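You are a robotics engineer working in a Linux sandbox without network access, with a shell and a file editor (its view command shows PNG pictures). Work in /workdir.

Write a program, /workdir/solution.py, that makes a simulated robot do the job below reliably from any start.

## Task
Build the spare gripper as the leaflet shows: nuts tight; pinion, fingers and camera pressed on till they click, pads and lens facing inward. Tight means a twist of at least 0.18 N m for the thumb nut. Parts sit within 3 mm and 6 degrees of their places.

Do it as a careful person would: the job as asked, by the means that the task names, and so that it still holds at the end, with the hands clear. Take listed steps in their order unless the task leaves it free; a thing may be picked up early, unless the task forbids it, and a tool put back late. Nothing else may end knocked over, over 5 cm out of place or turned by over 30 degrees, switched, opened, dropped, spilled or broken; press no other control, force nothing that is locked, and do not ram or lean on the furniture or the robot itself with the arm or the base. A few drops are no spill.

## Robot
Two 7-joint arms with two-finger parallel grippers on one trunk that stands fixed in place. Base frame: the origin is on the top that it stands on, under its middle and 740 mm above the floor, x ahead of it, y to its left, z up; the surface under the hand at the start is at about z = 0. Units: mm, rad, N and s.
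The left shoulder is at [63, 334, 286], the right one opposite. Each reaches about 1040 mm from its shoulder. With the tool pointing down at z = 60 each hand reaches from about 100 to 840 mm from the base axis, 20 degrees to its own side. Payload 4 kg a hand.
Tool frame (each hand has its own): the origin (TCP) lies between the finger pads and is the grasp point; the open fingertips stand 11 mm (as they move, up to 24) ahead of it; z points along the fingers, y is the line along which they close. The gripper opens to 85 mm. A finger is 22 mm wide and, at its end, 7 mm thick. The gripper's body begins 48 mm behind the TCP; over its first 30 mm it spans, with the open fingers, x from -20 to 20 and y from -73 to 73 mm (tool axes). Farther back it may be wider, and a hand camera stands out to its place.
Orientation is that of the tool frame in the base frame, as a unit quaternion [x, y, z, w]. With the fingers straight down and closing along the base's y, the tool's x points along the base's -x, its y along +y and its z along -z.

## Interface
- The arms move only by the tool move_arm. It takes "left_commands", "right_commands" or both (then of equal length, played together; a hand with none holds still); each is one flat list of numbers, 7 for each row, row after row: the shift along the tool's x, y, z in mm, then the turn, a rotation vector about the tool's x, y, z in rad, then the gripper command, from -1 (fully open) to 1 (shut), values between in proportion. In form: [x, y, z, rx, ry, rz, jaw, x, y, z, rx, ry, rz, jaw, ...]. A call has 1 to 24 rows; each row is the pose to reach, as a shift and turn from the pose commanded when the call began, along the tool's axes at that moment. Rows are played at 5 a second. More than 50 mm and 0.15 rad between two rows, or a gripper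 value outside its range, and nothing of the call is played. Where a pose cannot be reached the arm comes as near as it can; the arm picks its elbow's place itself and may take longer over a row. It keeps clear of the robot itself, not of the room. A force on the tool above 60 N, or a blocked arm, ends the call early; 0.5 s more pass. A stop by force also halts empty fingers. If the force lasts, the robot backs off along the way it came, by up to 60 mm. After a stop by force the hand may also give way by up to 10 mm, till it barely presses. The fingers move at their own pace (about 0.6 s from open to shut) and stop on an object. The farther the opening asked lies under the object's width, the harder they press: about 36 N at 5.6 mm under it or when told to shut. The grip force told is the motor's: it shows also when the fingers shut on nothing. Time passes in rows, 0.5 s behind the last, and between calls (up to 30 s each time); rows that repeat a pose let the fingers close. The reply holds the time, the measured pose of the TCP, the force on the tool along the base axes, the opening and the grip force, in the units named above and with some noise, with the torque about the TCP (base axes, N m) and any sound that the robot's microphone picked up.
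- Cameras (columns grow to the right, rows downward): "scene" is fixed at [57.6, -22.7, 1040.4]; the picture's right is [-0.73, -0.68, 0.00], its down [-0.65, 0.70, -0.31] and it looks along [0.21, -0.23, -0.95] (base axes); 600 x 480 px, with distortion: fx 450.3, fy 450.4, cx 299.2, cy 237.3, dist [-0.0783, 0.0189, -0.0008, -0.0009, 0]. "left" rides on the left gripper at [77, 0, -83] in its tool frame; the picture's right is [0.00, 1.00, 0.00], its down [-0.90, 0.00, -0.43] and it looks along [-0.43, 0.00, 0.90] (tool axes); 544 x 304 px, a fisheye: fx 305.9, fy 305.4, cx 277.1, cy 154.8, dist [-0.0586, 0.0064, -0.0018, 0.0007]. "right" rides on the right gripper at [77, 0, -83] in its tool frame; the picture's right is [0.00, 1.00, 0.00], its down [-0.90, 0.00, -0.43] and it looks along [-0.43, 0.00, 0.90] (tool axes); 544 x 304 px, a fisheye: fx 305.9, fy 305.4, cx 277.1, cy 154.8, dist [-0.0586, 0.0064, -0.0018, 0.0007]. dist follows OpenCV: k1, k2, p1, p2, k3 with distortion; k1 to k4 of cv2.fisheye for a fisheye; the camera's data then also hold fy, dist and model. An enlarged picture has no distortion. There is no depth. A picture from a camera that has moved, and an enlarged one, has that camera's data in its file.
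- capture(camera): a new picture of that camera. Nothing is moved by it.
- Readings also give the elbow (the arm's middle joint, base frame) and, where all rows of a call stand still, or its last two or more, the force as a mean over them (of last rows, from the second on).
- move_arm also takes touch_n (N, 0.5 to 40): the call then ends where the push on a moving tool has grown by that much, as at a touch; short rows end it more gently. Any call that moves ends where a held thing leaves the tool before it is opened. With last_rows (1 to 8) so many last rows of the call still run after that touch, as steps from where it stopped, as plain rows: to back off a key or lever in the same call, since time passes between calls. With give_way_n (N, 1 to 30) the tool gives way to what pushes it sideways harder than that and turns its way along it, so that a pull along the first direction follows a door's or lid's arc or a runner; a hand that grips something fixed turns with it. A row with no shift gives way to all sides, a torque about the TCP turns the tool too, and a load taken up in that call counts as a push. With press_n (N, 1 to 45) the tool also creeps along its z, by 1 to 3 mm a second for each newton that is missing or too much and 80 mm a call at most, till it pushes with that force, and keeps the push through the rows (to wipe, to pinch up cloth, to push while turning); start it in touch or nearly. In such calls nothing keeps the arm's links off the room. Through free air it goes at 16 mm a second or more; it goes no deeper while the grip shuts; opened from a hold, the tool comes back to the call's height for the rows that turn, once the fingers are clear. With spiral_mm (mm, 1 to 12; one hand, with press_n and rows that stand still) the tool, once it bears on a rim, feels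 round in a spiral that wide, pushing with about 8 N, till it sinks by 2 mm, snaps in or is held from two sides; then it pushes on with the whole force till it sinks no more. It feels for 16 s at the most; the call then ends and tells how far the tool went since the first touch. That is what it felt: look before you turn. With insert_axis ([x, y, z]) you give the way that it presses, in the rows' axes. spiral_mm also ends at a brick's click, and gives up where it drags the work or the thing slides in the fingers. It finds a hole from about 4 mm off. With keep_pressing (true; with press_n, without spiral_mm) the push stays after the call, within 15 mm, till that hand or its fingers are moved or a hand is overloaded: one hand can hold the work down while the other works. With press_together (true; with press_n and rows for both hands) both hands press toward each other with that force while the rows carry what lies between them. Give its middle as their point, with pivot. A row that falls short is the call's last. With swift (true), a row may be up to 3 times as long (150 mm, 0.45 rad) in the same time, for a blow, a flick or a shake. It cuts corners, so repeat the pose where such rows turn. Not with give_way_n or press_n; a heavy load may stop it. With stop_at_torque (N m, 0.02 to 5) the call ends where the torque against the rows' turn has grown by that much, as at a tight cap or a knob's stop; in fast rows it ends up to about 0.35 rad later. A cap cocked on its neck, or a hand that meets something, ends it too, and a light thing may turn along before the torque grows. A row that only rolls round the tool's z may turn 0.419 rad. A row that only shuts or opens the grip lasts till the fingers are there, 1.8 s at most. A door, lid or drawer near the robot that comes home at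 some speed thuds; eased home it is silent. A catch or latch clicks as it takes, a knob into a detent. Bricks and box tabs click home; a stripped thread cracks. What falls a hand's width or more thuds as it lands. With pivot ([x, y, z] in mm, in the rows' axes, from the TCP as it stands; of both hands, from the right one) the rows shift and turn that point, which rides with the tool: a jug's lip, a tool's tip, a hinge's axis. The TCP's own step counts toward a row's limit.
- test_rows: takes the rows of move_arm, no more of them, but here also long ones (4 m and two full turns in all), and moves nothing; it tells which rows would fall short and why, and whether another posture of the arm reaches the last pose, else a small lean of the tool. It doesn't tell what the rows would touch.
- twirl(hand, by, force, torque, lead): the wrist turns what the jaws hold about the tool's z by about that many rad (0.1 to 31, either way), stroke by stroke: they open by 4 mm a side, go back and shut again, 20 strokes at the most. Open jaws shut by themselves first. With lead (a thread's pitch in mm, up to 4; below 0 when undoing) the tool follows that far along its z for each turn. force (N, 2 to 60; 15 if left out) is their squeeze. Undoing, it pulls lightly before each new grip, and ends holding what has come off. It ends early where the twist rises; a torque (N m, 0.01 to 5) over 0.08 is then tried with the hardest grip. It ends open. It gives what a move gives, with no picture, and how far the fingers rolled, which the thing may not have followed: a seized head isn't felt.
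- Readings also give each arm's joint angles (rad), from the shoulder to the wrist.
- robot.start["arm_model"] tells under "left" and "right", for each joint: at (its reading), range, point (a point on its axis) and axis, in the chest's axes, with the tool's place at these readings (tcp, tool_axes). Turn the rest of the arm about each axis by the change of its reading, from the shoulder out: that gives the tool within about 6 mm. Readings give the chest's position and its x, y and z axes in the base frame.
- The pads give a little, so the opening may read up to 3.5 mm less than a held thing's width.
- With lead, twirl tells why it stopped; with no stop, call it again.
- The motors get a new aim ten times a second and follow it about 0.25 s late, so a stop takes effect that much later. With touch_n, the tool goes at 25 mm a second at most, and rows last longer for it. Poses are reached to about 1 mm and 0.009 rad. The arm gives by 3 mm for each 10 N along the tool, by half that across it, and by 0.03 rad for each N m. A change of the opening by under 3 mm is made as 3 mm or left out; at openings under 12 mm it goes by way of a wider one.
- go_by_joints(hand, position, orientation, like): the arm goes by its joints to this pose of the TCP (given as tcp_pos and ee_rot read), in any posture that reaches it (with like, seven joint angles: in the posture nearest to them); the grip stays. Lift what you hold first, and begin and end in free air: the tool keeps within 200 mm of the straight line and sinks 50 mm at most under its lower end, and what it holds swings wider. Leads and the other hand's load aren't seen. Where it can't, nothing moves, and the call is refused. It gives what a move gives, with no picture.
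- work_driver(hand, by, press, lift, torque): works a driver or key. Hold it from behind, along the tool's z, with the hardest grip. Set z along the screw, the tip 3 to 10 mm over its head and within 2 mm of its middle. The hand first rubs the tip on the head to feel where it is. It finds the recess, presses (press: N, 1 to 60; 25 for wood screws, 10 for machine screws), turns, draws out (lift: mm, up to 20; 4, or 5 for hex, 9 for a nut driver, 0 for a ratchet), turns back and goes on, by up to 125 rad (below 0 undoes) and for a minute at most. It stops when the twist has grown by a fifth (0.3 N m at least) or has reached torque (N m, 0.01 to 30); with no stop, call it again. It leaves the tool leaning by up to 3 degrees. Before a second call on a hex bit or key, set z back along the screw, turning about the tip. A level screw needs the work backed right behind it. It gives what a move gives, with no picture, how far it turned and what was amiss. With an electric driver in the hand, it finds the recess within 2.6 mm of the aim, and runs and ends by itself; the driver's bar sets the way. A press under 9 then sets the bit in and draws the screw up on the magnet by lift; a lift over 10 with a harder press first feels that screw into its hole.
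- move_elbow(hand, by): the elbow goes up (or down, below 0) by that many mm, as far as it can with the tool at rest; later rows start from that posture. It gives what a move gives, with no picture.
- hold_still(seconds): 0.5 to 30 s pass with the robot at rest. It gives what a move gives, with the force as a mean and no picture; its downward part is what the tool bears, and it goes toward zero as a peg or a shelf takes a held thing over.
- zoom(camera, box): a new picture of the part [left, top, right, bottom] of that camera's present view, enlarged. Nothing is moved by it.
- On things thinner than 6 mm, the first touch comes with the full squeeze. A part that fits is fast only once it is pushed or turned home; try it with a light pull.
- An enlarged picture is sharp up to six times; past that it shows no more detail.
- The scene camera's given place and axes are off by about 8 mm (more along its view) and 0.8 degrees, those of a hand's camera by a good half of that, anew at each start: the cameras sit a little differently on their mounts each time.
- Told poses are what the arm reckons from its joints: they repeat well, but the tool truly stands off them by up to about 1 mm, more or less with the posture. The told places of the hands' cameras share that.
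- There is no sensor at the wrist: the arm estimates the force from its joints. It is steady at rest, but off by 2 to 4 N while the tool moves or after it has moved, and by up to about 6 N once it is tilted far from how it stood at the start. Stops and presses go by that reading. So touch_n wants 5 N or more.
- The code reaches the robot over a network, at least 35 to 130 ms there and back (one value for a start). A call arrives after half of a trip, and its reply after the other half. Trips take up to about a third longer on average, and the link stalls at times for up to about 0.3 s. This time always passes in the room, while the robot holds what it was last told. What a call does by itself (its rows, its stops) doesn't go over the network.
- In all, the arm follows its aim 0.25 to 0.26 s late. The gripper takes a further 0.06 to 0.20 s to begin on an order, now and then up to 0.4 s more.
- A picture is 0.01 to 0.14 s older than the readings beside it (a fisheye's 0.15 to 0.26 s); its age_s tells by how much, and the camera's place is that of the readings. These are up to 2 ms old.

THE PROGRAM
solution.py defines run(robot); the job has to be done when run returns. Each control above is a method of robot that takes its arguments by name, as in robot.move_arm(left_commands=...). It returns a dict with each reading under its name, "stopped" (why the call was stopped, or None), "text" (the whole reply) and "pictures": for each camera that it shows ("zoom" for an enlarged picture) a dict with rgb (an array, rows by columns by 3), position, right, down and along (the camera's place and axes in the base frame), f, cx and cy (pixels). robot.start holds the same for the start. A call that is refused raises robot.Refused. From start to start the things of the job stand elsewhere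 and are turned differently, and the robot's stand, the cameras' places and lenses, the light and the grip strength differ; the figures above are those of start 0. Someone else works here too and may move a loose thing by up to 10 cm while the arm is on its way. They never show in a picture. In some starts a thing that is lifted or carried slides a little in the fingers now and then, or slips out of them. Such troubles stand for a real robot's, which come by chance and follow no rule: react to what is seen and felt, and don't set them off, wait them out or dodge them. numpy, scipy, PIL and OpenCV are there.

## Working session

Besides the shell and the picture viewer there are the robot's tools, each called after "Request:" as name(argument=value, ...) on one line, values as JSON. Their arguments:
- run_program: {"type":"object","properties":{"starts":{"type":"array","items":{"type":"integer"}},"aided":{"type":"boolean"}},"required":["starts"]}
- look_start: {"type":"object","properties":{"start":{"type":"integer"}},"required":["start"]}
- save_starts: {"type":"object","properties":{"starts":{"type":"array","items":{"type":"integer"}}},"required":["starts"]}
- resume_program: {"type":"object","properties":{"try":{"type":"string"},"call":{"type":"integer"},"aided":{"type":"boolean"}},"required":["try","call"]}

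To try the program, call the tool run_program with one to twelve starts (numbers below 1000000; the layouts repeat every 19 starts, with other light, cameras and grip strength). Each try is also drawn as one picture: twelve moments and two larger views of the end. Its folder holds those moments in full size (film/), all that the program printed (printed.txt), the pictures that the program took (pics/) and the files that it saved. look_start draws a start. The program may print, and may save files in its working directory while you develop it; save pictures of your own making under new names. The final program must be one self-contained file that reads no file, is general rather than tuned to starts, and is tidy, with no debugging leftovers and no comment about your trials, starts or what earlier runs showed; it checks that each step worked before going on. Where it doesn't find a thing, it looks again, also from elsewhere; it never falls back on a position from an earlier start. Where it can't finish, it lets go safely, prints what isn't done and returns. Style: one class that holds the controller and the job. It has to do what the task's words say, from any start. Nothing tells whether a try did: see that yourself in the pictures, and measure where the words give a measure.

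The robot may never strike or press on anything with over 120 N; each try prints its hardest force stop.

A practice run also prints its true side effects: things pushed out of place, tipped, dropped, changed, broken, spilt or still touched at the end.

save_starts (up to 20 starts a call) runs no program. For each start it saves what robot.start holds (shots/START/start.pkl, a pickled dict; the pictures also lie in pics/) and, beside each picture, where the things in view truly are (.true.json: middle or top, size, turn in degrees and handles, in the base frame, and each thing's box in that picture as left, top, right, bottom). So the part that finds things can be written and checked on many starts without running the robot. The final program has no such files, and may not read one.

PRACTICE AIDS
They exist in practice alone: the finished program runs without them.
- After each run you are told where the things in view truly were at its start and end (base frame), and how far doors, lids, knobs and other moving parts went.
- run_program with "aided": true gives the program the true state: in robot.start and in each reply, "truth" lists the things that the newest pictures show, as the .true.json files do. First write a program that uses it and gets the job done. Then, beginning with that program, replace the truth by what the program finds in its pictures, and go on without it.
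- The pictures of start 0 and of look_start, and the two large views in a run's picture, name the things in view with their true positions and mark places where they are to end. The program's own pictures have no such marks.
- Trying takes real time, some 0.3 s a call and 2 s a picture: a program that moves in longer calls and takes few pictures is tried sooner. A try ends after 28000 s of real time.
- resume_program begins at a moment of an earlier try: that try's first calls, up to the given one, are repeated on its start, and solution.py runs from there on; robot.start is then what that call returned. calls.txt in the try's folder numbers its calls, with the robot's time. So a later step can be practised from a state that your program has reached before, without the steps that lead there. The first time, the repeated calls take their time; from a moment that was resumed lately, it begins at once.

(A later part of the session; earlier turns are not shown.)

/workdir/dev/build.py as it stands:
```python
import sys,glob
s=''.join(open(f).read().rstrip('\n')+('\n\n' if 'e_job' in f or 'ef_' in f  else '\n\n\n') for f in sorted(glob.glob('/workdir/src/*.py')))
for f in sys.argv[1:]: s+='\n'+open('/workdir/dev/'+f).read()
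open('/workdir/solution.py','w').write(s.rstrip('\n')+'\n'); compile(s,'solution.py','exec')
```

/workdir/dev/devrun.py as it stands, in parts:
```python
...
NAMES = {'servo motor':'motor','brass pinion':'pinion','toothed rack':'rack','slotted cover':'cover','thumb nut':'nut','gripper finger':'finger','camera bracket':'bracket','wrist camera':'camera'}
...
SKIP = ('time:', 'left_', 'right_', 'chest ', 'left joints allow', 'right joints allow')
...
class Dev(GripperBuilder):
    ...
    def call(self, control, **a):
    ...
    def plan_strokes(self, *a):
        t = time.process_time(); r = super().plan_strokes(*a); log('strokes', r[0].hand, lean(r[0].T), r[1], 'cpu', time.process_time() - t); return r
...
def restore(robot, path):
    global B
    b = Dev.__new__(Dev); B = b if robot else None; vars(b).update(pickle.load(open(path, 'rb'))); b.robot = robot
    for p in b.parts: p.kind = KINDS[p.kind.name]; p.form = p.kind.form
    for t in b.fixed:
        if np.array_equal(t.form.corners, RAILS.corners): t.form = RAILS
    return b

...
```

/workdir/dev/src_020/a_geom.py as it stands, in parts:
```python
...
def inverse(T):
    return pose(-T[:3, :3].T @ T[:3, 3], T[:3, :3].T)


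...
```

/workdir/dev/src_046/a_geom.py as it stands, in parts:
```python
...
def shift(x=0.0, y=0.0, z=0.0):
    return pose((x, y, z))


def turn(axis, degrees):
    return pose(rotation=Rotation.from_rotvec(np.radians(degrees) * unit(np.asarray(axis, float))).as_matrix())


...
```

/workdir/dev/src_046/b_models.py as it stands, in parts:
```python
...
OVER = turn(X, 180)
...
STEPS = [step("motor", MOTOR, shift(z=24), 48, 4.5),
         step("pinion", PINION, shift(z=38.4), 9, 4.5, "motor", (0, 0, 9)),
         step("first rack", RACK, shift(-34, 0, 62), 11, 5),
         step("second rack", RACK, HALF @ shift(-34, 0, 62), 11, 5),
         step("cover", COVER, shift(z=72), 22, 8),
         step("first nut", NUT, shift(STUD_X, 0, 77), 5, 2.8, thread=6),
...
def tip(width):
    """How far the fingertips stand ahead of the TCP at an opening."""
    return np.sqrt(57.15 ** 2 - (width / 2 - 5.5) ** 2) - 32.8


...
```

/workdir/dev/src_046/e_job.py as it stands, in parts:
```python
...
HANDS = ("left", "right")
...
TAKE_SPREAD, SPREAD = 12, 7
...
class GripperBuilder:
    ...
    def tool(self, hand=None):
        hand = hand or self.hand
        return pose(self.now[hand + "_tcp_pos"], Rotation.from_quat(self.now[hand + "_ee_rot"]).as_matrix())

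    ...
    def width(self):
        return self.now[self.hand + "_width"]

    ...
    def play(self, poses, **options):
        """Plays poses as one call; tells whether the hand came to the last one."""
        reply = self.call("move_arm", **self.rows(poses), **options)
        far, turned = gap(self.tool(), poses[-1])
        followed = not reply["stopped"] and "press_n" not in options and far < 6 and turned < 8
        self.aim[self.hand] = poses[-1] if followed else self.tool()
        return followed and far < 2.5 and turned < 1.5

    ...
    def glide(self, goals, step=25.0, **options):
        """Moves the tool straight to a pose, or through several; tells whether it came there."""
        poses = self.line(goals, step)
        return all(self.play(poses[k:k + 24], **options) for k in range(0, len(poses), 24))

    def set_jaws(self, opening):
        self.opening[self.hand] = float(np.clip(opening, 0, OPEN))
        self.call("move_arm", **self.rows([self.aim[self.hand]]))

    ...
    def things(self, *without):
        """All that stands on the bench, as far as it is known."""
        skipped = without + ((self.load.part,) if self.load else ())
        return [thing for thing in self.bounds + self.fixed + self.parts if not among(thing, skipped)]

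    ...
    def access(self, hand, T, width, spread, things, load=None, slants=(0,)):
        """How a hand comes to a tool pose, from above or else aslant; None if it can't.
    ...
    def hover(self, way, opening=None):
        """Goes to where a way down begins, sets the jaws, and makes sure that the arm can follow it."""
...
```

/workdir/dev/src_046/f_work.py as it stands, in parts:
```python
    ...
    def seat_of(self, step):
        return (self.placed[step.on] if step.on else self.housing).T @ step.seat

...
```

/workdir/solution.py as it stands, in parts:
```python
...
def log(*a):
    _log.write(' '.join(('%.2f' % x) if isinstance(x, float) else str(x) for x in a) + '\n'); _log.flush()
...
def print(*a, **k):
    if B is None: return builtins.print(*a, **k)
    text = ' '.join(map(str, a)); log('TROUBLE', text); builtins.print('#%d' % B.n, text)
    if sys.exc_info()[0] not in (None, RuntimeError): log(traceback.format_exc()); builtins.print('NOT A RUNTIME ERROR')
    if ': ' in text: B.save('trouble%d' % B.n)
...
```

Request:
run_program(starts=[178,179,180,181,182,183,184,185,186,187,188,189], aided=true)

```text
start 178: the program ran to its end; ended at 1738 s after 882 calls; force stops 0; side effects: none; picture: runs/047_start178/film.png
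truly, at the start (base frame, mm): servo motor middle [317.0, -442.0, 29.0], turned 40.0 degrees; toothed rack middle [364.0, -247.0, 16.0], turned 148.0 degrees; toothed rack middle [225.0, -258.0, 22.0], turned -118.0 degrees; slotted cover middle [284.0, -625.0, 21.0], turned -89.0 degrees; camera bracket middle [207.0, -660.0, 47.0], turned -90.0 degrees; thumb nut middle [107.0, -229.0, 14.0], turned 151.0 degrees; gripper finger middle [3.0, -472.0, 10.0], turned 2.0 degrees; thumb nut middle [429.0, -118.0, 8.0], turned 94.0 degrees; gripper finger middle [370.0, -585.0, 10.0], turned 126.0 degrees; brass pinion middle [378.0, -450.0, 5.0], turned -160.0 degrees; wrist camera middle [195.0, -776.0, 15.0], turned -124.0 degrees; stand leaflet middle [641.0, 200.0, 133.0], turned -90.0 degrees; gripper housing middle [199.0, -420.0, 47.0], turned -90.0 degrees; small peg board middle [212.0, -59.0, 79.0], turned 180.0 degrees; hexagon plug middle [251.0, -12.0, 18.0], turned -90.0 degrees; hexagon plug middle [251.0, 48.0, 18.0], turned -90.0 degrees
truly, at the end (base frame, mm): servo motor middle [187.0, -419.0, 47.0], turned -90.0 degrees; toothed rack middle [179.0, -419.0, 78.0], turned -90.0 degrees; toothed rack middle [196.0, -421.0, 78.0], turned 90.0 degrees; slotted cover middle [188.0, -421.0, 75.0], turned -90.0 degrees; camera bracket middle [247.0, -420.0, 59.0], turned -90.0 degrees; thumb nut middle [187.0, -494.0, 85.0], turned 63.0 degrees; gripper finger middle [187.0, -385.0, 112.0], turned -90.0 degrees; thumb nut middle [187.0, -346.0, 85.0], turned 60.0 degrees; gripper finger middle [188.0, -454.0, 112.0], turned 89.0 degrees; wrist camera middle [245.0, -420.0, 101.0], turned -90.0 degrees; stand gusset middle [262.0, 465.0, 59.0],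 turned -90.0 degrees; stand upright middle [210.0, 354.0, 13.0], turned -90.0 degrees; stand upright middle [215.0, 413.0, 13.0], turned -90.0 degrees; stand gusset middle [152.0, 465.0, 59.0], turned -90.0 degrees; stand foot middle [196.0, 200.0, 21.0], turned -90.0 degrees
#86 motor: the right arm did not come to its posture (stopped: stopped (right hand): the held thing left the tool; the commanded pose is now the measured one)
#228 first rack: the jaws did not close on the rack as planned
#882 The gripper is built.

start 179: the program ran to its end; ended at 1475 s after 830 calls; force stops 0; side effects: none; picture: runs/047_start179/film.png
truly, at the start (base frame, mm): servo motor middle [436.0, 28.0, 23.0], turned 92.0 degrees; toothed rack middle [411.0, -234.0, 16.0], turned -66.0 degrees; toothed rack middle [350.0, -46.0, 22.0], turned 88.0 degrees; slotted cover middle [324.0, -274.0, 21.0], turned -91.0 degrees; camera bracket middle [257.0, -310.0, 47.0], turned -90.0 degrees; thumb nut middle [412.0, -47.0, 8.0], turned -117.0 degrees; gripper finger middle [67.0, -213.0, 10.0], turned 167.0 degrees; thumb nut middle [143.0, 57.0, 11.0], turned 125.0 degrees; gripper finger middle [41.0, -109.0, 10.0], turned -24.0 degrees; brass pinion middle [175.0, 223.0, 10.0], turned -5.0 degrees; wrist camera middle [121.0, -162.0, 15.0], turned -64.0 degrees; gripper leaflet middle [594.0, 23.0, 133.0], turned -98.0 degrees; gripper housing middle [249.0, -70.0, 47.0], turned -90.0 degrees
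truly, at the end (base frame, mm): servo motor middle [237.0, -70.0, 47.0], turned 90.0 degrees; toothed rack middle [229.0, -69.0, 78.0], turned -90.0 degrees; slotted cover middle [238.0, -70.0, 75.0], turned -90.0 degrees; camera bracket middle [297.0, -70.0, 59.0], turned -90.0 degrees; thumb nut middle [237.0, 4.0, 85.0], turned -154.0 degrees; gripper finger middle [237.0, -35.0, 112.0], turned -89.0 degrees; thumb nut middle [237.0, -144.0, 85.0], turned 116.0 degrees; gripper finger middle [238.0, -104.0, 112.0], turned 88.0 degrees; wrist camera middle [295.0, -70.0, 101.0], turned -90.0 degrees; small peg board middle [262.0, 291.0, 79.0], turned 180.0 degrees; stand foot middle [246.0, 550.0, 21.0], turned -90.0 degrees; hexagon plug middle [211.0, 398.0, 18.0], turned -90.0 degrees; hexagon plug middle [301.0, 398.0, 18.0], turned -90.0 degrees; hexagon plug middle [211.0, 338.0, 18.0], turned -90.0 degrees; hexagon plug middle [301.0, 338.0, 18.0], turned -90.0 degrees
#316 first nut: the jaws did not close on the nut as planned
#830 The gripper is built.

start 180: the program ran to its end; ended at 1319 s after 785 calls; force stops 0; side effects: none; picture: runs/047_start180/film.png
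truly, at the start (base frame, mm): servo motor middle [256.0, 198.0, 23.0], turned -152.0 degrees; toothed rack middle [457.0, 13.0, 16.0], turned -40.0 degrees; toothed rack middle [155.0, 206.0, 19.0], turned 106.0 degrees; slotted cover middle [422.0, -158.0, 21.0], turned -45.0 degrees; camera bracket middle [401.0, -250.0, 47.0], turned -45.0 degrees; thumb nut middle [91.0, -161.0, 8.0], turned -52.0 degrees; gripper finger middle [339.0, 47.0, 10.0], turned -113.0 degrees; thumb nut middle [98.0, 38.0, 14.0], turned 46.0 degrees; gripper finger middle [545.0, -97.0, 10.0], turned 50.0 degrees; brass pinion middle [-28.0, 87.0, 8.0], turned -69.0 degrees; wrist camera middle [527.0, -279.0, 15.0], turned -48.0 degrees; gripper leaflet middle [476.0, 211.0, 133.0], turned -41.0 degrees; gripper housing middle [226.0, -85.0, 47.0], turned -45.0 degrees
truly, at the end (base frame, mm): servo motor middle [218.0, -94.0, 47.0], turned 135.0 degrees; toothed rack middle [211.0, -99.0, 78.0], turned -45.0 degrees; toothed rack middle [223.0, -87.0, 78.0], turned 135.0 degrees; slotted cover middle [216.0, -93.0, 75.0], turned -45.0 degrees; camera bracket middle [259.0, -51.0, 59.0], turned -45.0 degrees; thumb nut middle [269.0, -146.0, 85.0], turned -76.0 degrees; gripper finger middle [241.0, -117.0, 112.0], turned 135.0 degrees; thumb nut middle [165.0, -42.0, 85.0], turned 11.0 degrees; gripper finger middle [193.0, -69.0, 112.0], turned -45.0 degrees; wrist camera middle [257.0, -53.0, 101.0], turned -45.0 degrees; stand leaflet middle [100.0, 665.0, 133.0], turned -45.0 degrees
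#785 The gripper is built.

start 181: the program ran to its end; ended at 1513 s after 841 calls; force stops 0; side effects: none; picture: runs/047_start181/film.png
truly, at the start (base frame, mm): servo motor middle [256.0, 54.0, 23.0], turned -147.0 degrees; toothed rack middle [24.0, -101.0, 21.0], turned 37.0 degrees; toothed rack middle [133.0, 122.0, 22.0], turned 51.0 degrees; slotted cover middle [434.0, -236.0, 21.0], turned -45.0 degrees; camera bracket middle [401.0, -320.0, 47.0], turned -45.0 degrees; thumb nut middle [-32.0, -197.0, 8.0], turned -104.0 degrees; gripper finger middle [200.0, -263.0, 16.0], turned 4.0 degrees; thumb nut middle [62.0, -242.0, 8.0], turned -139.0 degrees; gripper finger middle [361.0, -367.0, 16.0], turned 89.0 degrees; brass pinion middle [-66.0, -58.0, 5.0], turned 69.0 degrees; wrist camera middle [309.0, -98.0, 21.0], turned -84.0 degrees; gripper leaflet middle [445.0, 88.0, 133.0], turned -42.0 degrees; gripper housing middle [226.0, -156.0, 47.0], turned -45.0 degrees
truly, at the end (base frame, mm): servo motor middle [217.0, -165.0, 47.0], turned 135.0 degrees; toothed rack middle [212.0, -171.0, 78.0], turned -44.0 degrees; toothed rack middle [223.0, -158.0, 78.0], turned 135.0 degrees; slotted cover middle [218.0, -165.0, 75.0], turned -45.0 degrees; camera bracket middle [259.0, -122.0, 59.0], turned -45.0 degrees; thumb nut middle [269.0, -217.0, 85.0], turned -133.0 degrees; gripper finger middle [194.0, -142.0, 112.0], turned -44.0 degrees; thumb nut middle [165.0, -112.0, 85.0], turned 167.0 degrees; gripper finger middle [241.0, -188.0, 112.0], turned 135.0 degrees; wrist camera middle [258.0, -124.0, 101.0], turned -45.0 degrees; stand leaflet middle [100.0, 594.0, 133.0], turned -45.0 degrees
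#115 pinion: the pinion did not come up with the hand
#841 The gripper is built.

start 182: the program ran to its end; ended at 1466 s after 829 calls; force stops 0; side effects: none; picture: runs/047_start182/film.png
truly, at the start (base frame, mm): servo motor middle [172.0, -207.0, 27.0], turned -147.0 degrees; toothed rack middle [10.0, -216.0, 16.0], turned 132.0 degrees; toothed rack middle [271.0, -222.0, 20.0], turned -173.0 degrees; slotted cover middle [287.0, -710.0, 21.0], turned -90.0 degrees; camera bracket middle [207.0, -760.0, 47.0], turned -90.0 degrees; thumb nut middle [43.0, -435.0, 8.0], turned 123.0 degrees; gripper finger middle [31.0, -557.0, 10.0], turned -90.0 degrees; thumb nut middle [-32.0, -459.0, 8.0], turned 100.0 degrees; gripper finger middle [321.0, -551.0, 15.0], turned 95.0 degrees; brass pinion middle [387.0, -425.0, 5.0], turned 113.0 degrees; wrist camera middle [334.0, -480.0, 19.0], turned 130.0 degrees; gripper leaflet middle [611.0, -631.0, 133.0], turned -92.0 degrees; gripper housing middle [199.0, -520.0, 47.0], turned -90.0 degrees; stand leaflet middle [641.0, 100.0, 133.0], turned -90.0 degrees; small peg board middle [212.0, -159.0, 79.0], turned 180.0 degrees; hexagon plug middle [251.0, -52.0, 18.0], turned -90.0 degrees
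truly, at the end (base frame, mm): servo motor middle [187.0, -520.0, 47.0], turned -90.0 degrees; toothed rack middle [195.0, -522.0, 78.0], turned 90.0 degrees; toothed rack middle [179.0, -519.0, 78.0], turned -90.0 degrees; slotted cover middle [187.0, -521.0, 75.0], turned -90.0 degrees; camera bracket middle [247.0, -520.0, 59.0], turned -90.0 degrees; thumb nut middle [187.0, -446.0, 85.0], turned 85.0 degrees; gripper finger middle [187.0, -486.0, 112.0], turned -90.0 degrees; thumb nut middle [187.0, -594.0, 85.0], turned 58.0 degrees; gripper finger middle [187.0, -555.0, 112.0], turned 90.0 degrees; brass pinion middle [187.0, -520.0, 67.0], turned 101.0 degrees; wrist camera middle [244.0, -520.0, 101.0], turned -90.0 degrees; stand gusset middle [262.0, 365.0, 59.0], turned -90.0 degrees; stand gusset middle [152.0, 365.0, 59.0], turned -90.0 degrees; stand upright middle [215.0, 313.0, 13.0], turned -90.0 degrees; stand upright middle [210.0, 254.0, 13.0], turned -90.0 degrees
#104 motor: the motor is not where it was
#829 The gripper is built.

start 183: the program ran to its end; ended at 1418 s after 756 calls; force stops 0; side effects: none; picture: runs/047_start183/film.png
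truly, at the start (base frame, mm): servo motor middle [399.0, 107.0, 23.0], turned -62.0 degrees; toothed rack middle [124.0, -3.0, 22.0], turned 73.0 degrees; toothed rack middle [223.0, -283.0, 16.0], turned 30.0 degrees; slotted cover middle [460.0, 37.0, 21.0], turned 0.0 degrees; camera bracket middle [510.0, -43.0, 47.0], turned 0.0 degrees; thumb nut middle [23.0, 186.0, 8.0], turned 140.0 degrees; gripper finger middle [601.0, -103.0, 10.0], turned 4.0 degrees; thumb nut middle [20.0, -125.0, 14.0], turned 27.0 degrees; gripper finger middle [325.0, -257.0, 10.0], turned -3.0 degrees; brass pinion middle [-51.0, -106.0, 8.0], turned 35.0 degrees; wrist camera middle [408.0, -249.0, 15.0], turned -168.0 degrees; gripper leaflet middle [406.0, 262.0, 133.0], turned -4.0 degrees; gripper housing middle [270.0, -50.0, 47.0], turned 0.0 degrees
truly, at the end (base frame, mm): servo motor middle [270.0, -63.0, 47.0], turned 0.0 degrees; toothed rack middle [270.0, -54.0, 78.0], turned 180.0 degrees; toothed rack middle [270.0, -71.0, 78.0], turned 0.0 degrees; slotted cover middle [271.0, -63.0, 75.0], turned 0.0 degrees; camera bracket middle [270.0, -3.0, 59.0], turned 0.0 degrees; thumb nut middle [344.0, -63.0, 85.0], turned 60.0 degrees; gripper finger middle [304.0, -63.0, 112.0], turned 180.0 degrees; thumb nut middle [196.0, -63.0, 85.0], turned 3.0 degrees; gripper finger middle [236.0, -63.0, 112.0], turned 0.0 degrees; wrist camera middle [270.0, -5.0, 101.0], turned 0.0 degrees; gripper leaflet middle [406.0, 262.0, 133.0], turned -4.0 degrees
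#756 The gripper is built.

start 184: the program ran to its end; ended at 1287 s after 780 calls; force stops 0; side effects: none; picture: runs/047_start184/film.png
truly, at the start (base frame, mm): servo motor middle [145.0, 149.0, 29.0], turned -123.0 degrees; toothed rack middle [305.0, 50.0, 16.0], turned -61.0 degrees; toothed rack middle [53.0, -136.0, 16.0], turned -76.0 degrees; slotted cover middle [422.0, -158.0, 21.0], turned -45.0 degrees; camera bracket middle [401.0, -250.0, 47.0], turned -45.0 degrees; thumb nut middle [-7.0, -178.0, 8.0], turned -104.0 degrees; gripper finger middle [338.0, -197.0, 16.0], turned 82.0 degrees; thumb nut middle [67.0, 47.0, 14.0], turned -15.0 degrees; gripper finger middle [190.0, -281.0, 10.0], turned 42.0 degrees; brass pinion middle [104.0, 7.0, 11.0], turned 81.0 degrees; wrist camera middle [266.0, -339.0, 15.0], turned 134.0 degrees; gripper leaflet middle [527.0, 116.0, 133.0], turned -52.0 degrees; gripper housing middle [226.0, -85.0, 47.0], turned -45.0 degrees
truly, at the end (base frame, mm): servo motor middle [217.0, -94.0, 47.0], turned -45.0 degrees; toothed rack middle [213.0, -101.0, 78.0], turned -45.0 degrees; slotted cover middle [218.0, -94.0, 75.0], turned -45.0 degrees; camera bracket middle [260.0, -52.0, 59.0], turned -45.0 degrees; thumb nut middle [165.0, -42.0, 85.0], turned -139.0 degrees; gripper finger middle [195.0, -71.0, 112.0], turned -45.0 degrees; thumb nut middle [269.0, -147.0, 85.0], turned -19.0 degrees; gripper finger middle [240.0, -117.0, 112.0], turned 135.0 degrees; wrist camera middle [258.0, -54.0, 101.0], turned -45.0 degrees; stand leaflet middle [100.0, 665.0, 133.0], turned -45.0 degrees
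#780 The gripper is built.

start 185: the program ran to its end; ended at 1325 s after 756 calls; force stops 0; side effects: none; picture: runs/047_start185/film.png
truly, at the start (base frame, mm): servo motor middle [466.0, -159.0, 23.0], turned -30.0 degrees; toothed rack middle [452.0, 55.0, 16.0], turned -4.0 degrees; toothed rack middle [443.0, 207.0, 16.0], turned -65.0 degrees; slotted cover middle [313.0, -260.0, 21.0], turned -90.0 degrees; camera bracket middle [257.0, -310.0, 47.0], turned -90.0 degrees; thumb nut middle [401.0, -43.0, 8.0], turned 89.0 degrees; gripper finger middle [200.0, -392.0, 10.0], turned -164.0 degrees; thumb nut middle [57.0, 123.0, 8.0], turned 83.0 degrees; gripper finger middle [147.0, -149.0, 15.0], turned 14.0 degrees; brass pinion middle [77.0, -70.0, 5.0], turned -143.0 degrees; wrist camera middle [226.0, -250.0, 21.0], turned 56.0 degrees; gripper leaflet middle [617.0, -129.0, 133.0], turned -90.0 degrees; gripper housing middle [249.0, -70.0, 47.0], turned -90.0 degrees
truly, at the end (base frame, mm): servo motor middle [237.0, -70.0, 47.0], turned -90.0 degrees; toothed rack middle [229.0, -71.0, 78.0], turned -90.0 degrees; slotted cover middle [238.0, -71.0, 75.0], turned -90.0 degrees; camera bracket middle [297.0, -70.0, 59.0], turned -90.0 degrees; thumb nut middle [237.0, -144.0, 85.0], turned 59.0 degrees; gripper finger middle [237.0, -105.0, 112.0], turned 91.0 degrees; thumb nut middle [237.0, 4.0, 85.0], turned 58.0 degrees; gripper finger middle [237.0, -37.0, 112.0], turned -90.0 degrees; wrist camera middle [294.0, -70.0, 101.0], turned -90.0 degrees; small peg board middle [262.0, 291.0, 79.0], turned 180.0 degrees; stand foot middle [246.0, 550.0, 21.0], turned -90.0 degrees; hexagon plug middle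 [211.0, 398.0, 18.0], turned -90.0 degrees; hexagon plug middle [301.0, 398.0, 18.0], turned -90.0 degrees; hexagon plug middle [211.0, 338.0, 18.0], turned -90.0 degrees; hexagon plug middle [301.0, 338.0, 18.0], turned -90.0 degrees
#756 The gripper is built.

start 186: the program ran to its end; ended at 1382 s after 817 calls; force stops 0; side effects: none; picture: runs/047_start186/film.png
truly, at the start (base frame, mm): servo motor middle [70.0, 196.0, 29.0], turned -50.0 degrees; toothed rack middle [168.0, 185.0, 20.0], turned -128.0 degrees; toothed rack middle [160.0, -202.0, 20.0], turned 74.0 degrees; slotted cover middle [417.0, -178.0, 21.0], turned -46.0 degrees; camera bracket middle [401.0, -250.0, 47.0], turned -45.0 degrees; thumb nut middle [120.0, 56.0, 14.0], turned -141.0 degrees; gripper finger middle [272.0, 81.0, 13.0], turned 166.0 degrees; thumb nut middle [56.0, 93.0, 14.0], turned 142.0 degrees; gripper finger middle [196.0, 71.0, 16.0], turned -168.0 degrees; brass pinion middle [12.0, 125.0, 8.0], turned -118.0 degrees; wrist camera middle [494.0, -304.0, 15.0], turned -36.0 degrees; gripper leaflet middle [544.0, 127.0, 133.0], turned -37.0 degrees; gripper housing middle [226.0, -85.0, 47.0], turned -45.0 degrees
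truly, at the end (base frame, mm): servo motor middle [217.0, -94.0, 47.0], turned -45.0 degrees; toothed rack middle [211.0, -100.0, 78.0], turned -45.0 degrees; toothed rack middle [223.0, -89.0, 78.0], turned 135.0 degrees; slotted cover middle [218.0, -94.0, 75.0], turned -45.0 degrees; camera bracket middle [259.0, -51.0, 59.0], turned -45.0 degrees; thumb nut middle [164.0, -42.0, 85.0], turned -167.0 degrees; gripper finger middle [241.0, -118.0, 112.0], turned 136.0 degrees; thumb nut middle [269.0, -146.0, 85.0], turned 102.0 degrees; gripper finger middle [193.0, -70.0, 112.0], turned -45.0 degrees; brass pinion middle [217.0, -94.0, 67.0], turned -106.0 degrees; wrist camera middle [257.0, -53.0, 101.0], turned -45.0 degrees; stand leaflet middle [100.0, 665.0, 133.0], turned -45.0 degrees
#817 The gripper is built.

start 187: the program ran to its end; ended at 1322 s after 792 calls; force stops 0; side effects: none; picture: runs/047_start187/film.png
truly, at the start (base frame, mm): servo motor middle [440.0, -65.0, 23.0], turned 64.0 degrees; toothed rack middle [254.0, 111.0, 22.0], turned 64.0 degrees; toothed rack middle [438.0, 151.0, 16.0], turned -132.0 degrees; slotted cover middle [337.0, -260.0, 21.0], turned -90.0 degrees; camera bracket middle [257.0, -310.0, 47.0], turned -90.0 degrees; thumb nut middle [122.0, 13.0, 8.0], turned -18.0 degrees; gripper finger middle [132.0, -129.0, 14.0], turned -63.0 degrees; thumb nut middle [408.0, 274.0, 8.0], turned -81.0 degrees; gripper finger middle [211.0, -257.0, 16.0], turned 70.0 degrees; brass pinion middle [472.0, 49.0, 5.0], turned -170.0 degrees; wrist camera middle [173.0, -434.0, 15.0], turned -165.0 degrees; gripper leaflet middle [625.0, -18.0, 133.0], turned -89.0 degrees; gripper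 housing middle [249.0, -70.0, 47.0], turned -90.0 degrees
truly, at the end (base frame, mm): servo motor middle [237.0, -70.0, 47.0], turned 90.0 degrees; toothed rack middle [245.0, -70.0, 78.0], turned 90.0 degrees; slotted cover middle [238.0, -71.0, 75.0], turned -90.0 degrees; camera bracket middle [297.0, -70.0, 59.0], turned -90.0 degrees; thumb nut middle [237.0, -144.0, 85.0], turned -56.0 degrees; gripper finger middle [237.0, -103.0, 112.0], turned 90.0 degrees; thumb nut middle [237.0, 4.0, 85.0], turned -117.0 degrees; gripper finger middle [238.0, -37.0, 112.0], turned -90.0 degrees; wrist camera middle [294.0, -70.0, 101.0], turned -90.0 degrees; small peg board middle [262.0, 291.0, 79.0], turned 180.0 degrees; stand foot middle [246.0, 550.0, 21.0], turned -90.0 degrees; hexagon plug middle [211.0, 398.0, 18.0], turned -90.0 degrees; hexagon plug middle [301.0, 398.0, 18.0], turned -90.0 degrees; hexagon plug middle [211.0, 338.0, 18.0], turned -90.0 degrees; hexagon plug middle [301.0, 338.0, 18.0], turned -90.0 degrees
#113 pinion: the jaws did not close on the pinion as planned
#792 The gripper is built.

start 188: the program ran to its end; ended at 1436 s after 841 calls; force stops 0; side effects: none; picture: runs/047_start188/film.png
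truly, at the start (base frame, mm): servo motor middle [254.0, 83.0, 23.0], turned 162.0 degrees; toothed rack middle [154.0, 119.0, 19.0], turned -12.0 degrees; toothed rack middle [66.0, 179.0, 22.0], turned 13.0 degrees; slotted cover middle [351.0, -176.0, 21.0], turned -49.0 degrees; camera bracket middle [330.0, -250.0, 47.0], turned -45.0 degrees; thumb nut middle [88.0, 79.0, 14.0], turned 133.0 degrees; gripper finger middle [422.0, -60.0, 10.0], turned -173.0 degrees; thumb nut middle [-125.0, -22.0, 8.0], turned 145.0 degrees; gripper finger middle [203.0, 2.0, 16.0], turned -152.0 degrees; brass pinion middle [-51.0, 136.0, 7.0], turned -68.0 degrees; wrist camera middle [198.0, -252.0, 21.0], turned -86.0 degrees; gripper leaflet middle [519.0, 134.0, 133.0], turned -41.0 degrees; gripper housing middle [155.0, -85.0, 47.0], turned -45.0 degrees
truly, at the end (base frame, mm): servo motor middle [146.0, -93.0, 47.0], turned 135.0 degrees; toothed rack middle [141.0, -101.0, 78.0], turned -45.0 degrees; slotted cover middle [147.0, -93.0, 75.0], turned -45.0 degrees; camera bracket middle [189.0, -52.0, 59.0], turned -45.0 degrees; thumb nut middle [94.0, -42.0, 85.0], turned 74.0 degrees; gripper finger middle [171.0, -118.0, 112.0], turned 135.0 degrees; thumb nut middle [199.0, -146.0, 85.0], turned 107.0 degrees; gripper finger middle [124.0, -71.0, 112.0], turned -45.0 degrees; wrist camera middle [187.0, -54.0, 101.0], turned -45.0 degrees; stand foot middle [-286.0, 351.0, 21.0], turned -45.0 degrees; stand leaflet middle [29.0, 665.0, 133.0], turned -45.0 degrees
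#841 The gripper is built.

start 189: the program ran to its end; ended at 1377 s after 777 calls; force stops 0; side effects: none; picture: runs/047_start189/film.png
truly, at the start (base frame, mm): servo motor middle [62.0, -83.0, 27.0], turned 169.0 degrees; toothed rack middle [110.0, 167.0, 22.0], turned 145.0 degrees; toothed rack middle [251.0, 167.0, 16.0], turned -9.0 degrees; slotted cover middle [422.0, -158.0, 21.0], turned -45.0 degrees; camera bracket middle [401.0, -250.0, 47.0], turned -45.0 degrees; thumb nut middle [303.0, 94.0, 8.0], turned -115.0 degrees; gripper finger middle [305.0, -1.0, 16.0], turned 110.0 degrees; thumb nut middle [74.0, 75.0, 14.0], turned -174.0 degrees; gripper finger middle [159.0, 52.0, 16.0], turned -22.0 degrees; brass pinion middle [158.0, -159.0, 10.0], turned -121.0 degrees; wrist camera middle [183.0, -302.0, 15.0], turned 152.0 degrees; gripper leaflet middle [428.0, 273.0, 133.0], turned -53.0 degrees; gripper housing middle [226.0, -85.0, 47.0], turned -45.0 degrees
truly, at the end (base frame, mm): servo motor middle [217.0, -94.0, 47.0], turned 135.0 degrees; toothed rack middle [223.0, -89.0, 78.0], turned 135.0 degrees; toothed rack middle [212.0, -100.0, 78.0], turned -45.0 degrees; slotted cover middle [217.0, -94.0, 75.0], turned -45.0 degrees; camera bracket middle [259.0, -52.0, 59.0], turned -45.0 degrees; thumb nut middle [165.0, -42.0, 85.0], turned -136.0 degrees; gripper finger middle [194.0, -70.0, 112.0], turned -45.0 degrees; thumb nut middle [269.0, -147.0, 85.0], turned 165.0 degrees; gripper finger middle [241.0, -118.0, 112.0], turned 135.0 degrees; wrist camera middle [258.0, -54.0, 101.0], turned -45.0 degrees; stand leaflet middle [100.0, 665.0, 133.0], turned -45.0 degrees
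#777 The gripper is built.
```

```bash
cd /workdir; cp dev/clean_046.py solution.py; md5sum solution.py; python - <<'E'
import re,glob,numpy as np
worst=[]
for d in sorted(glob.glob('runs/047_start*')):
    L=open(d+'/log.txt').read().split('\n'); sec=None; S={}; snaps={}
    for l in L:
        if l.startswith('====='): sec=' '.join(l.split()[1:-1])
        if 'stop_at_torque' in l:
            m=re.search(r'M \[([^\]]*)\] w (\S+)',l); S.setdefault(sec,[]).append((float(m.group(1).split(',')[2]),'torque' in l.split(' g ')[-1]))
        if re.search(r'heard:.*(snap|click)',l): snaps[sec]=snaps.get(sec,0)+1
    out=[]
    for k,v in S.items():
        t=np.array([a for a,_ in v]); out.append('%s free %.2f last %s'%(k[:3],np.median(t[:6]),np.round(t[-7:],2).tolist()))
    f=[l for l in L if l.startswith('FINAL')][0]
    offs=np.array([[float(x) for x in m.split()] for m in re.findall(r'\[([^\]]*)\]',f)])
    print(d[-3:],*out,'| clicks',list(snaps),'| max off %.1f'%np.linalg.norm(offs,axis=1)[np.linalg.norm(offs,axis=1)<10].max())
E
grep -B1 -A1 'stop_at_torque' runs/047_start183/log.txt | tail -14 | cut -c1-260
```

```text
ea83fd033d0f331beeef3cc0e406875d  solution.py
178 fir free 0.17 last [0.13, 0.08, 0.12, 0.16, 0.25, -0.15, 0.25] sec free 0.04 last [-0.12, 0.06, 0.09, 0.1, -0.09, 0.04, 0.1] | clicks ['pinion', 'first finger', 'second finger', 'camera'] | max off 1.8
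179 fir free -0.04 last [0.29, 0.38, 0.54, 0.28, 0.15, -0.07, -0.17] sec free 0.01 last [-0.04, 0.15, 0.37, 0.37, -0.11, -0.15, -0.18] | clicks ['pinion', 'first finger', 'second finger', 'camera'] | max off 1.6
180 fir free -0.04 last [-0.12, -0.04, 0.0, 0.2, 0.2, -0.25, -0.1] sec free 0.02 last [0.23, 0.11, -0.11, 0.13, 0.03, -0.18, -0.06] | clicks ['pinion', 'first finger', 'second finger', 'camera'] | max off 1.5
181 fir free 0.06 last [0.07, 0.08, 0.31, 0.4, 0.23, 0.07, -0.12] sec free 0.05 last [0.15, 0.06, 0.3, 0.46, 0.25, -0.05, -0.11] | clicks ['pinion', 'first finger', 'second finger', 'camera'] | max off 1.2
182 fir free 0.03 last [0.09, 0.09, 0.04, 0.03, -0.16, -0.38, -0.16] sec free 0.15 last [0.2, 0.14, 0.2, 0.08, -0.13, -0.15, -0.31] | clicks ['pinion', 'first finger', 'second finger', 'camera'] | max off 2.3
183 fir free 0.10 last [0.09, 0.32, 0.23, 0.12, 0.18, 0.22, 0.41] sec free 0.03 last [0.1, 0.22, 0.02, 0.0, 0.29, 0.17, 0.07] | clicks ['pinion', 'first finger', 'second finger', 'camera'] | max off 1.3
184 fir free 0.06 last [0.05, 0.09, 0.37, 0.52, -0.09, -0.2, -0.22] sec free 0.12 last [0.04, 0.27, 0.4, 0.53, -0.11, -0.07, -0.17] | clicks ['pinion', 'first finger', 'second finger', 'camera'] | max off 2.2
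185 fir free 0.06 last [0.02, 0.09, 0.15, 0.19, -0.08, -0.13, -0.18] sec free 0.07 last [0.02, 0.23, 0.28, 0.38, -0.12, -0.09, -0.08] | clicks ['pinion', 'first finger', 'second finger', 'camera'] | max off 2.2
186 fir free 0.08 last [0.24, 0.27, 0.03, 0.17, -0.01, -0.01, 0.03] sec free 0.14 last [0.17, 0.3, 0.37, 0.41, -0.14, -0.13, 0.04] | clicks ['pinion', 'first finger', 'second finger', 'camera'] | max off 1.4
187 fir free -0.04 last [0.18, 0.29, 0.06, 0.08, 0.3, 0.15, -0.06] sec free -0.10 last [0.0, -0.07, 0.02, 0.23, 0.12, -0.07, -0.07] | clicks ['pinion', 'first finger', 'second finger', 'camera'] | max off 1.6
188 fir free 0.07 last [0.11, -0.07, 0.12, -0.07, -0.19, -0.12, -0.06] sec free -0.03 last [-0.04, -0.2, 0.0, -0.21, -0.03, 0.18, -0.03] | clicks ['pinion', 'first finger', 'second finger', 'camera'] | max off 1.9
189 fir free 0.04 last [0.15, 0.05, 0.12, 0.2, 0.03, -0.18, 0.04] sec free 0.09 last [0.04, 0.12, 0.0, -0.03, -0.12, -0.25, -0.11] | clicks ['pinion', 'first finger', 'second finger', 'camera'] | max off 1.2
  #527 1030.30 move_ l {'stop_at_torque': 0.35} [-74.49  -0.11 101.8 ] lean 0 F [-0.7, -0.4, 2.8] M [-0.32, -0.15, 0.1] w 25.20 g 23.70  
  #528 1031.30 move_ l {'stop_at_torque': 0.35} [-74.39  -0.11 101.7 ] lean 0 F [-0.4, -0.8, 2.7] M [-0.24, 0.07, 0.22] w 25.50 g 23.60  
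  #529 1032.40 move_ l {'stop_at_torque': 0.35} [-74.39   0.39 101.5 ] lean 0 F [1.0, -0.7, 0.4] M [-0.19, 0.02, 0.02] w 26.10 g 24.30  
  #530 1033.90 move_ l  [-74.49   0.39 101.4 ] lean 0 F [0.9, -1.2, -0.2] M [-0.18, 0.12, -0.03] w 31.60 g 0.10  
--
  #532 1040.00 move_ l  [-74.39   0.29 102.2 ] lean 0 F [-0.3, -0.9, -0.1] M [-0.09, -0.03, -0.05] w 25.50 g 23.70  
  #533 1046.90 move_ l {'stop_at_torque': 0.35} [-74.39  -0.31 101.5 ] lean 0 F [-1.0, -1.1, 2.8] M [-0.11, 0.0, 0.0] w 25.50 g 23.70  
  #534 1047.90 move_ l {'stop_at_torque': 0.35} [-74.49  -0.01 101.5 ] lean 0 F [-1.1, -1.0, 0.3] M [-0.04, -0.06, 0.29] w 25.20 g 24.10  
  #535 1049.00 move_ l {'stop_at_torque': 0.35} [-74.39   0.29 101.4 ] lean 0 F [-0.2, -1.1, 1.0] M [-0.03, 0.01, 0.17] w 26.10 g 23.90  
  #536 1050.00 move_ l  [-74.49  -0.01 101.3 ] lean 0 F [-0.6, -0.7, 0.9] M [-0.03, -0.06, -0.04] w 31.60 g 0.00  
--
  #538 1056.30 move_ l  [-74.49   0.39 101.9 ] lean 0 F [0.2, 0.3, -0.3] M [-0.31, 0.23, -0.05] w 25.50 g 23.20  
  #539 1057.50 move_ l {'stop_at_torque': 0.35} [-74.39   0.19 101.8 ] lean 0 F [-1.6, -0.7, 0.5] M [0.06, 0.2, 0.07] w 25.20 g 23.10  stopped in row 3 (left hand): the torque grew by the amount asked; the commanded pose is now the measured one
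  #540 1058.50 move_ l  [-74.29   0.19 101.8 ] lean 0 F [-1.3, -1.1, -0.4] M [-0.01, 0.01, 0.06] w 32.50 g 0.10  
```

```bash
cd /workdir; for d in runs/047_start*; do echo $d $(grep 'stop_at_torque' $d/log.txt | sed 's/.* g \([0-9.]*\).*/\1/' | sort -n | awk '{a[NR]=$1}END{print a[1],a[int(NR/2)],NR}') $(grep 'SAVED second_nut' $d/log.txt) $(grep '^strokes' $d/log.txt | cut -d' ' -f2-4); done; cat dev/x2.py | head -20
```

```text
runs/047_start178 31.20 31.80 91 SAVED second_nut call 650 right 11.95 75 left 0.03 75
runs/047_start179 43.10 43.80 85 SAVED second_nut call 625 right 0.09 85 left 0.08 85
runs/047_start180 35.00 35.80 87 SAVED second_nut call 558 left 0.05 85 right 0.04 85
runs/047_start181 31.30 31.80 82 SAVED second_nut call 580 left 0.08 85 left 0.06 85
runs/047_start182 42.90 43.70 84 SAVED second_nut call 605 right 0.03 85 right 23.97 75
runs/047_start183 22.80 23.80 92 SAVED second_nut call 549 right 0.04 85 left 0.06 85
runs/047_start184 38.20 38.80 84 SAVED second_nut call 528 right 0.04 85 left 0.03 85
runs/047_start185 35.00 35.90 82 SAVED second_nut call 515 left 0.04 85 right 0.05 85
runs/047_start186 35.10 35.80 85 SAVED second_nut call 559 right 0.05 85 right 0.04 85
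runs/047_start187 29.00 29.80 84 SAVED second_nut call 559 left 0.02 85 left 0.03 85
runs/047_start188 27.90 28.80 116 SAVED second_nut call 605 left 0.05 85 right 0.04 45
runs/047_start189 38.20 38.80 80 SAVED second_nut call 520 right 0.03 85 right 0.03 85
def true_of(b, part):
    b.call('capture', camera=b.hand)
    c = apply(part.T, part.form.middle)
    ts = [t for t in b.now['truth'] if NAMES.get(t['name']) == part.kind.name]
    return min(ts, key=lambda t: np.linalg.norm(t['centre'] - c)) if ts else None
def drag(b, kind, tilt, force):
    part = b.locate(kind); t0 = true_of(b, part); part.tries += 1
    mid = apply(part.T, part.form.beads).mean(0)
    reach, _ = cast(part.form, apply(inverse(part.T), mid + 200 * Z), (-Z @ part.T[:3, :3])[None])
    top = mid + (200 - reach[0]) * Z if np.isfinite(reach[0]) else None
    if top is None: log('no top'); return
    for move in b.shoves(part)[:12]:
        move = unit(move) * 30
        for yaw, hand in itertools.product(range(0, 360, 45), HANDS):
            R = turn(Z, yaw) @ OVER @ turn(Y, tilt); pads = apply(R, hand_shape(0).beads); low = pads[pads[:, 2] < pads[:, 2].min() + .5].mean(0)
            T = shift(*top - low + 3 * Z) @ R
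            way = b.hand_room(shift(*move) @ T, 0, b.things(part)) > 1 and b.access(hand, T, 0, 0, b.things(part))
            if way: break
        if way: break
    if not way: builtins.print('no way', kind.name, tilt); return
```

```bash
cd /workdir; cat > dev/x6.py <<'E'
def main(robot):
    b = restore(robot, '/workdir/runs/RUN/second_nut.pkl'); b.now.update(robot.start); b.failed = []; b.shunned = []
    for step in STEPS[5:7]:
        nut = b.placed[step.name]
        way, sweep = b.plan_strokes(nut, b.seat_of(step)); b.hover(way, 25 + SPREAD)
        middle = shift(z=0.8) @ way.T; axis = shift(*b.seat_of(step)[:3, 3])
        at = lambda a: axis @ turn(Z, a) @ inverse(axis) @ middle
        def read():
            b.call('hold_still', seconds=1.5); b.call('capture', camera=b.hand)
            ts = [t for t in b.now['truth'] if NAMES.get(t['name']) == 'nut']; t = min(ts, key=lambda t: np.linalg.norm(t['centre'] - nut.T[:3, 3]))
            if not hasattr(b, 'kk'): b.kk = 1; builtins.print(t)
            return b.now[b.hand + '_wrist_torque'][2], t.get('turn', t.get('yaw')), b.width()
        b.glide(shift(z=24) @ middle); b.glide(middle, 5, touch_n=10)
        free = []
        for a in (-2, -4, -6, -4, -2, 0): b.play([at(a)]); free.append(read()[0])
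        b.set_jaws(0); out = [(0, *read())]
        for a in (-1, -2, -3, -4.5, -6, -8, -10, -13, -16, -20, -24, -12, -6, 0, 4, 8, 12, 16, 20, 25):
            b.glide(at(a)); out.append((a, *read()))
        builtins.print(step.name, 'free', free); builtins.print(' '.join('%g:%.2f/%s/%.1f' % o for o in out))
        b.set_jaws(25 + SPREAD); b.glide(at(0)); b.glide(way.hover)
E
sed 's/RUN/047_start183/' dev/x6.py > dev/x7.py; python dev/build.py devrun.py x7.py
```

```text
(no output)
```

Request:
resume_program(try="047_start183", call=549, aided=true)

```text
start 183: the program ran to its end; ended at 1284 s after 178 calls; force stops 0; side effects: none; picture: runs/048_start183/film.png
truly, at the start (base frame, mm): servo motor middle [399.0, 107.0, 23.0], turned -62.0 degrees; toothed rack middle [124.0, -3.0, 22.0], turned 73.0 degrees; toothed rack middle [223.0, -283.0, 16.0], turned 30.0 degrees; slotted cover middle [460.0, 37.0, 21.0], turned 0.0 degrees; camera bracket middle [510.0, -43.0, 47.0], turned 0.0 degrees; thumb nut middle [23.0, 186.0, 8.0], turned 140.0 degrees; gripper finger middle [601.0, -103.0, 10.0], turned 4.0 degrees; thumb nut middle [20.0, -125.0, 14.0], turned 27.0 degrees; gripper finger middle [325.0, -257.0, 10.0], turned -3.0 degrees; brass pinion middle [-51.0, -106.0, 8.0], turned 35.0 degrees; wrist camera middle [408.0, -249.0, 15.0], turned -168.0 degrees; gripper leaflet middle [406.0, 262.0, 133.0], turned -4.0 degrees; gripper housing middle [270.0, -50.0, 47.0], turned 0.0 degrees
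truly, at the end (base frame, mm): servo motor middle [270.0, -63.0, 47.0], turned 0.0 degrees; toothed rack middle [270.0, -54.0, 78.0], turned 180.0 degrees; toothed rack middle [270.0, -71.0, 78.0], turned 0.0 degrees; slotted cover middle [271.0, -63.0, 75.0], turned 0.0 degrees; camera bracket middle [510.0, -43.0, 47.0], turned 0.0 degrees; thumb nut middle [344.0, -63.0, 85.0], turned 62.0 degrees; gripper finger middle [601.0, -103.0, 10.0], turned 4.0 degrees; thumb nut middle [196.0, -63.0, 85.0], turned 8.0 degrees; gripper finger middle [325.0, -257.0, 10.0], turned -3.0 degrees; wrist camera middle [408.0, -249.0, 15.0], turned -168.0 degrees; gripper housing middle [270.0, -50.0, 47.0], turned 0.0 degrees; small peg board middle [-91.0, -38.0, 79.0], turned -90.0 degrees; hexagon plug middle [-138.0, -89.0, 18.0], turned 0.0 degrees; hexagon plug middle [-138.0, 1.0, 18.0], turned 0.0 degrees; gripper leaflet middle [406.0, 262.0, 133.0], turned -4.0 degrees; hexagon plug middle [-198.0, -89.0, 18.0], turned 0.0 degrees
{'name': 'thumb nut', 'centre': [344.0, -63.0, 85.0], 'size': [26.0, 26.0, 16.0], 'yaw': 60.0, 'tilt': 0, 'foot_top_z': [77.0, 93.0]}
first nut free [0.08, 0.01, 0.02, 0.02, 0.08, 0.1]
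0:0.02/60.0/26.1 -1:0.10/60.0/26.1 -2:0.18/60.0/26.1 -3:0.10/60.0/26.1 -4.5:0.02/60.0/26.1 -6:0.05/60.0/25.5 -8:-0.03/60.0/25.5 -10:0.06/60.0/25.5 -13:0.01/60.0/25.2 -16:0.18/60.0/25.2 -20:0.17/59.0/25.5 -24:0.18/59.0/25.5 -12:-0.13/60.0/25.5 -6:0.07/60.0/25.5 0:0.14/60.0/26.1 4:0.05/60.0/26.1 8:0.19/60.0/25.5 12:0.22/60.0/25.5 16:0.00/61.0/25.2 20:0.04/61.0/25.5 25:-0.09/62.0/25.5
second nut free [-0.05, 0.0, -0.02, -0.03, 0.03, 0.07]
0:-0.04/3.0/26.1 -1:0.10/3.0/26.1 -2:0.05/3.0/26.1 -3:0.08/3.0/25.5 -4.5:0.08/3.0/25.5 -6:0.04/3.0/25.5 -8:0.05/3.0/25.5 -10:0.02/3.0/25.2 -13:-0.07/3.0/25.2 -16:-0.04/2.0/25.2 -20:0.07/2.0/25.5 -24:0.00/2.0/26.1 -12:-0.05/2.0/25.2 -6:-0.06/3.0/25.5 0:0.03/4.0/26.1 4:0.11/4.0/26.1 8:-0.01/4.0/26.1 12:0.15/4.0/25.5 16:0.12/4.0/25.2 20:0.05/5.0/25.2 25:0.08/8.0/25.2
```

```bash
cd /workdir; cat > dev/x6.py <<'E'
def main(robot):
    b = restore(robot, '/workdir/runs/RUN/second_nut.pkl'); b.now.update(robot.start); b.failed = []; b.shunned = []
    for step in STEPS[5:7]:
        nut = b.placed[step.name]
        way, sweep = b.plan_strokes(nut, b.seat_of(step)); b.hover(way, 25 + SPREAD)
        middle = shift(z=0.8) @ way.T; axis = shift(*b.seat_of(step)[:3, 3])
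        at = lambda a: axis @ turn(Z, a) @ inverse(axis) @ middle
        def yaw():
            b.call('capture', camera=b.hand)
            ts = [t for t in b.now['truth'] if NAMES.get(t['name']) == 'nut']; t = min(ts, key=lambda t: np.linalg.norm(t['centre'] - nut.T[:3, 3]))
            return t['yaw']
        b.glide(shift(z=24) @ middle); b.glide(middle, 5, touch_n=10)
        builtins.print(step.name, 'yaw', yaw())
        for tq in (0.18, 0.25, 0.4, 0.8):
            r = b.call('twirl', hand=b.hand, by=1.5, torque=tq, lead=1.0, force=60)
            builtins.print(tq, 'yaw', yaw(), ' | '.join(l for l in r['text'].split('\n') if l.strip() and not l.startswith(SKIP))[:420])
            b.aim[b.hand] = b.tool(); b.set_jaws(25 + SPREAD); b.glide(at(0))
        b.glide(way.hover)
E
sed 's/RUN/047_start183/' dev/x6.py > dev/x7.py; python dev/build.py devrun.py x7.py
```

```text
(no output)
```

Request:
resume_program(try="047_start183", call=549, aided=true)

```text
start 183: the program ran to its end; ended at 1219 s after 46 calls; force stops 0; side effects: none; picture: runs/049_start183/film.png
truly, at the start (base frame, mm): servo motor middle [399.0, 107.0, 23.0], turned -62.0 degrees; toothed rack middle [124.0, -3.0, 22.0], turned 73.0 degrees; toothed rack middle [223.0, -283.0, 16.0], turned 30.0 degrees; slotted cover middle [460.0, 37.0, 21.0], turned 0.0 degrees; camera bracket middle [510.0, -43.0, 47.0], turned 0.0 degrees; thumb nut middle [23.0, 186.0, 8.0], turned 140.0 degrees; gripper finger middle [601.0, -103.0, 10.0], turned 4.0 degrees; thumb nut middle [20.0, -125.0, 14.0], turned 27.0 degrees; gripper finger middle [325.0, -257.0, 10.0], turned -3.0 degrees; brass pinion middle [-51.0, -106.0, 8.0], turned 35.0 degrees; wrist camera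 middle [408.0, -249.0, 15.0], turned -168.0 degrees; gripper leaflet middle [406.0, 262.0, 133.0], turned -4.0 degrees; gripper housing middle [270.0, -50.0, 47.0], turned 0.0 degrees
truly, at the end (base frame, mm): servo motor middle [270.0, -63.0, 47.0], turned 0.0 degrees; toothed rack middle [270.0, -54.0, 78.0], turned 180.0 degrees; toothed rack middle [270.0, -71.0, 78.0], turned 0.0 degrees; slotted cover middle [271.0, -63.0, 75.0], turned 0.0 degrees; camera bracket middle [510.0, -43.0, 47.0], turned 0.0 degrees; thumb nut middle [344.0, -63.0, 85.0], turned 59.0 degrees; gripper finger middle [601.0, -103.0, 10.0], turned 4.0 degrees; thumb nut middle [196.0, -63.0, 85.0], turned 2.0 degrees; gripper finger middle [325.0, -257.0, 10.0], turned -3.0 degrees; wrist camera middle [408.0, -249.0, 15.0], turned -168.0 degrees; gripper housing middle [270.0, -50.0, 47.0], turned 0.0 degrees; small peg board middle [-91.0, -38.0, 79.0], turned -90.0 degrees; hexagon plug middle [-138.0, -89.0, 18.0], turned 0.0 degrees; hexagon plug middle [-138.0, 1.0, 18.0], turned 0.0 degrees; gripper leaflet middle [406.0, 262.0, 133.0], turned -4.0 degrees; hexagon plug middle [-198.0, -89.0, 18.0], turned 0.0 degrees
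first nut yaw 60.0
0.18 yaw 60.0 fingers rolled: 0.192 | strokes: 2 | stopped: the twist at the wrist rose to the torque asked for
0.25 yaw 60.0 fingers rolled: 0.035 | strokes: 2 | stopped: the twist at the wrist rose to the torque asked for
0.4 yaw 59.0 fingers rolled: 1.501 | strokes: 2
0.8 yaw 59.0 fingers rolled: 1.501 | strokes: 2
second nut yaw 3.0
0.18 yaw 3.0 fingers rolled: 0.035 | strokes: 2 | stopped: the twist at the wrist rose to the torque asked for
0.25 yaw 3.0 fingers rolled: 0.035 | strokes: 2 | stopped: the twist at the wrist rose to the torque asked for
0.4 yaw 2.0 fingers rolled: 1.501 | strokes: 2
0.8 yaw 2.0 fingers rolled: 1.501 | strokes: 2
```

```bash
cd /workdir; python - <<'E'
s=open('dev/x6.py').read()
s=s.replace("way, sweep = b.plan_strokes(nut, b.seat_of(step)); b.hover","""W = [b.access(h, b.seat_of(step) @ turn(Z, y) @ shift(z=9) @ OVER @ shift(z=6.5 - tip(25)), 25, SPREAD, b.things(nut)) for h in HANDS for y in range(0, 360, 15)]
        way = min(filter(None, W), key=lambda w: w.cost, default=None)
        if not way: builtins.print('no upright way'); continue
        b.hover""").replace("by=1.5","by=0.6").replace("(0.18, 0.25, 0.4, 0.8)","(0.18, 0.25, 0.35)")
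open('dev/x7.py','w').write(s.replace('RUN','047_start178'))
E
python dev/build.py devrun.py x7.py
```

```text
(no output)
```

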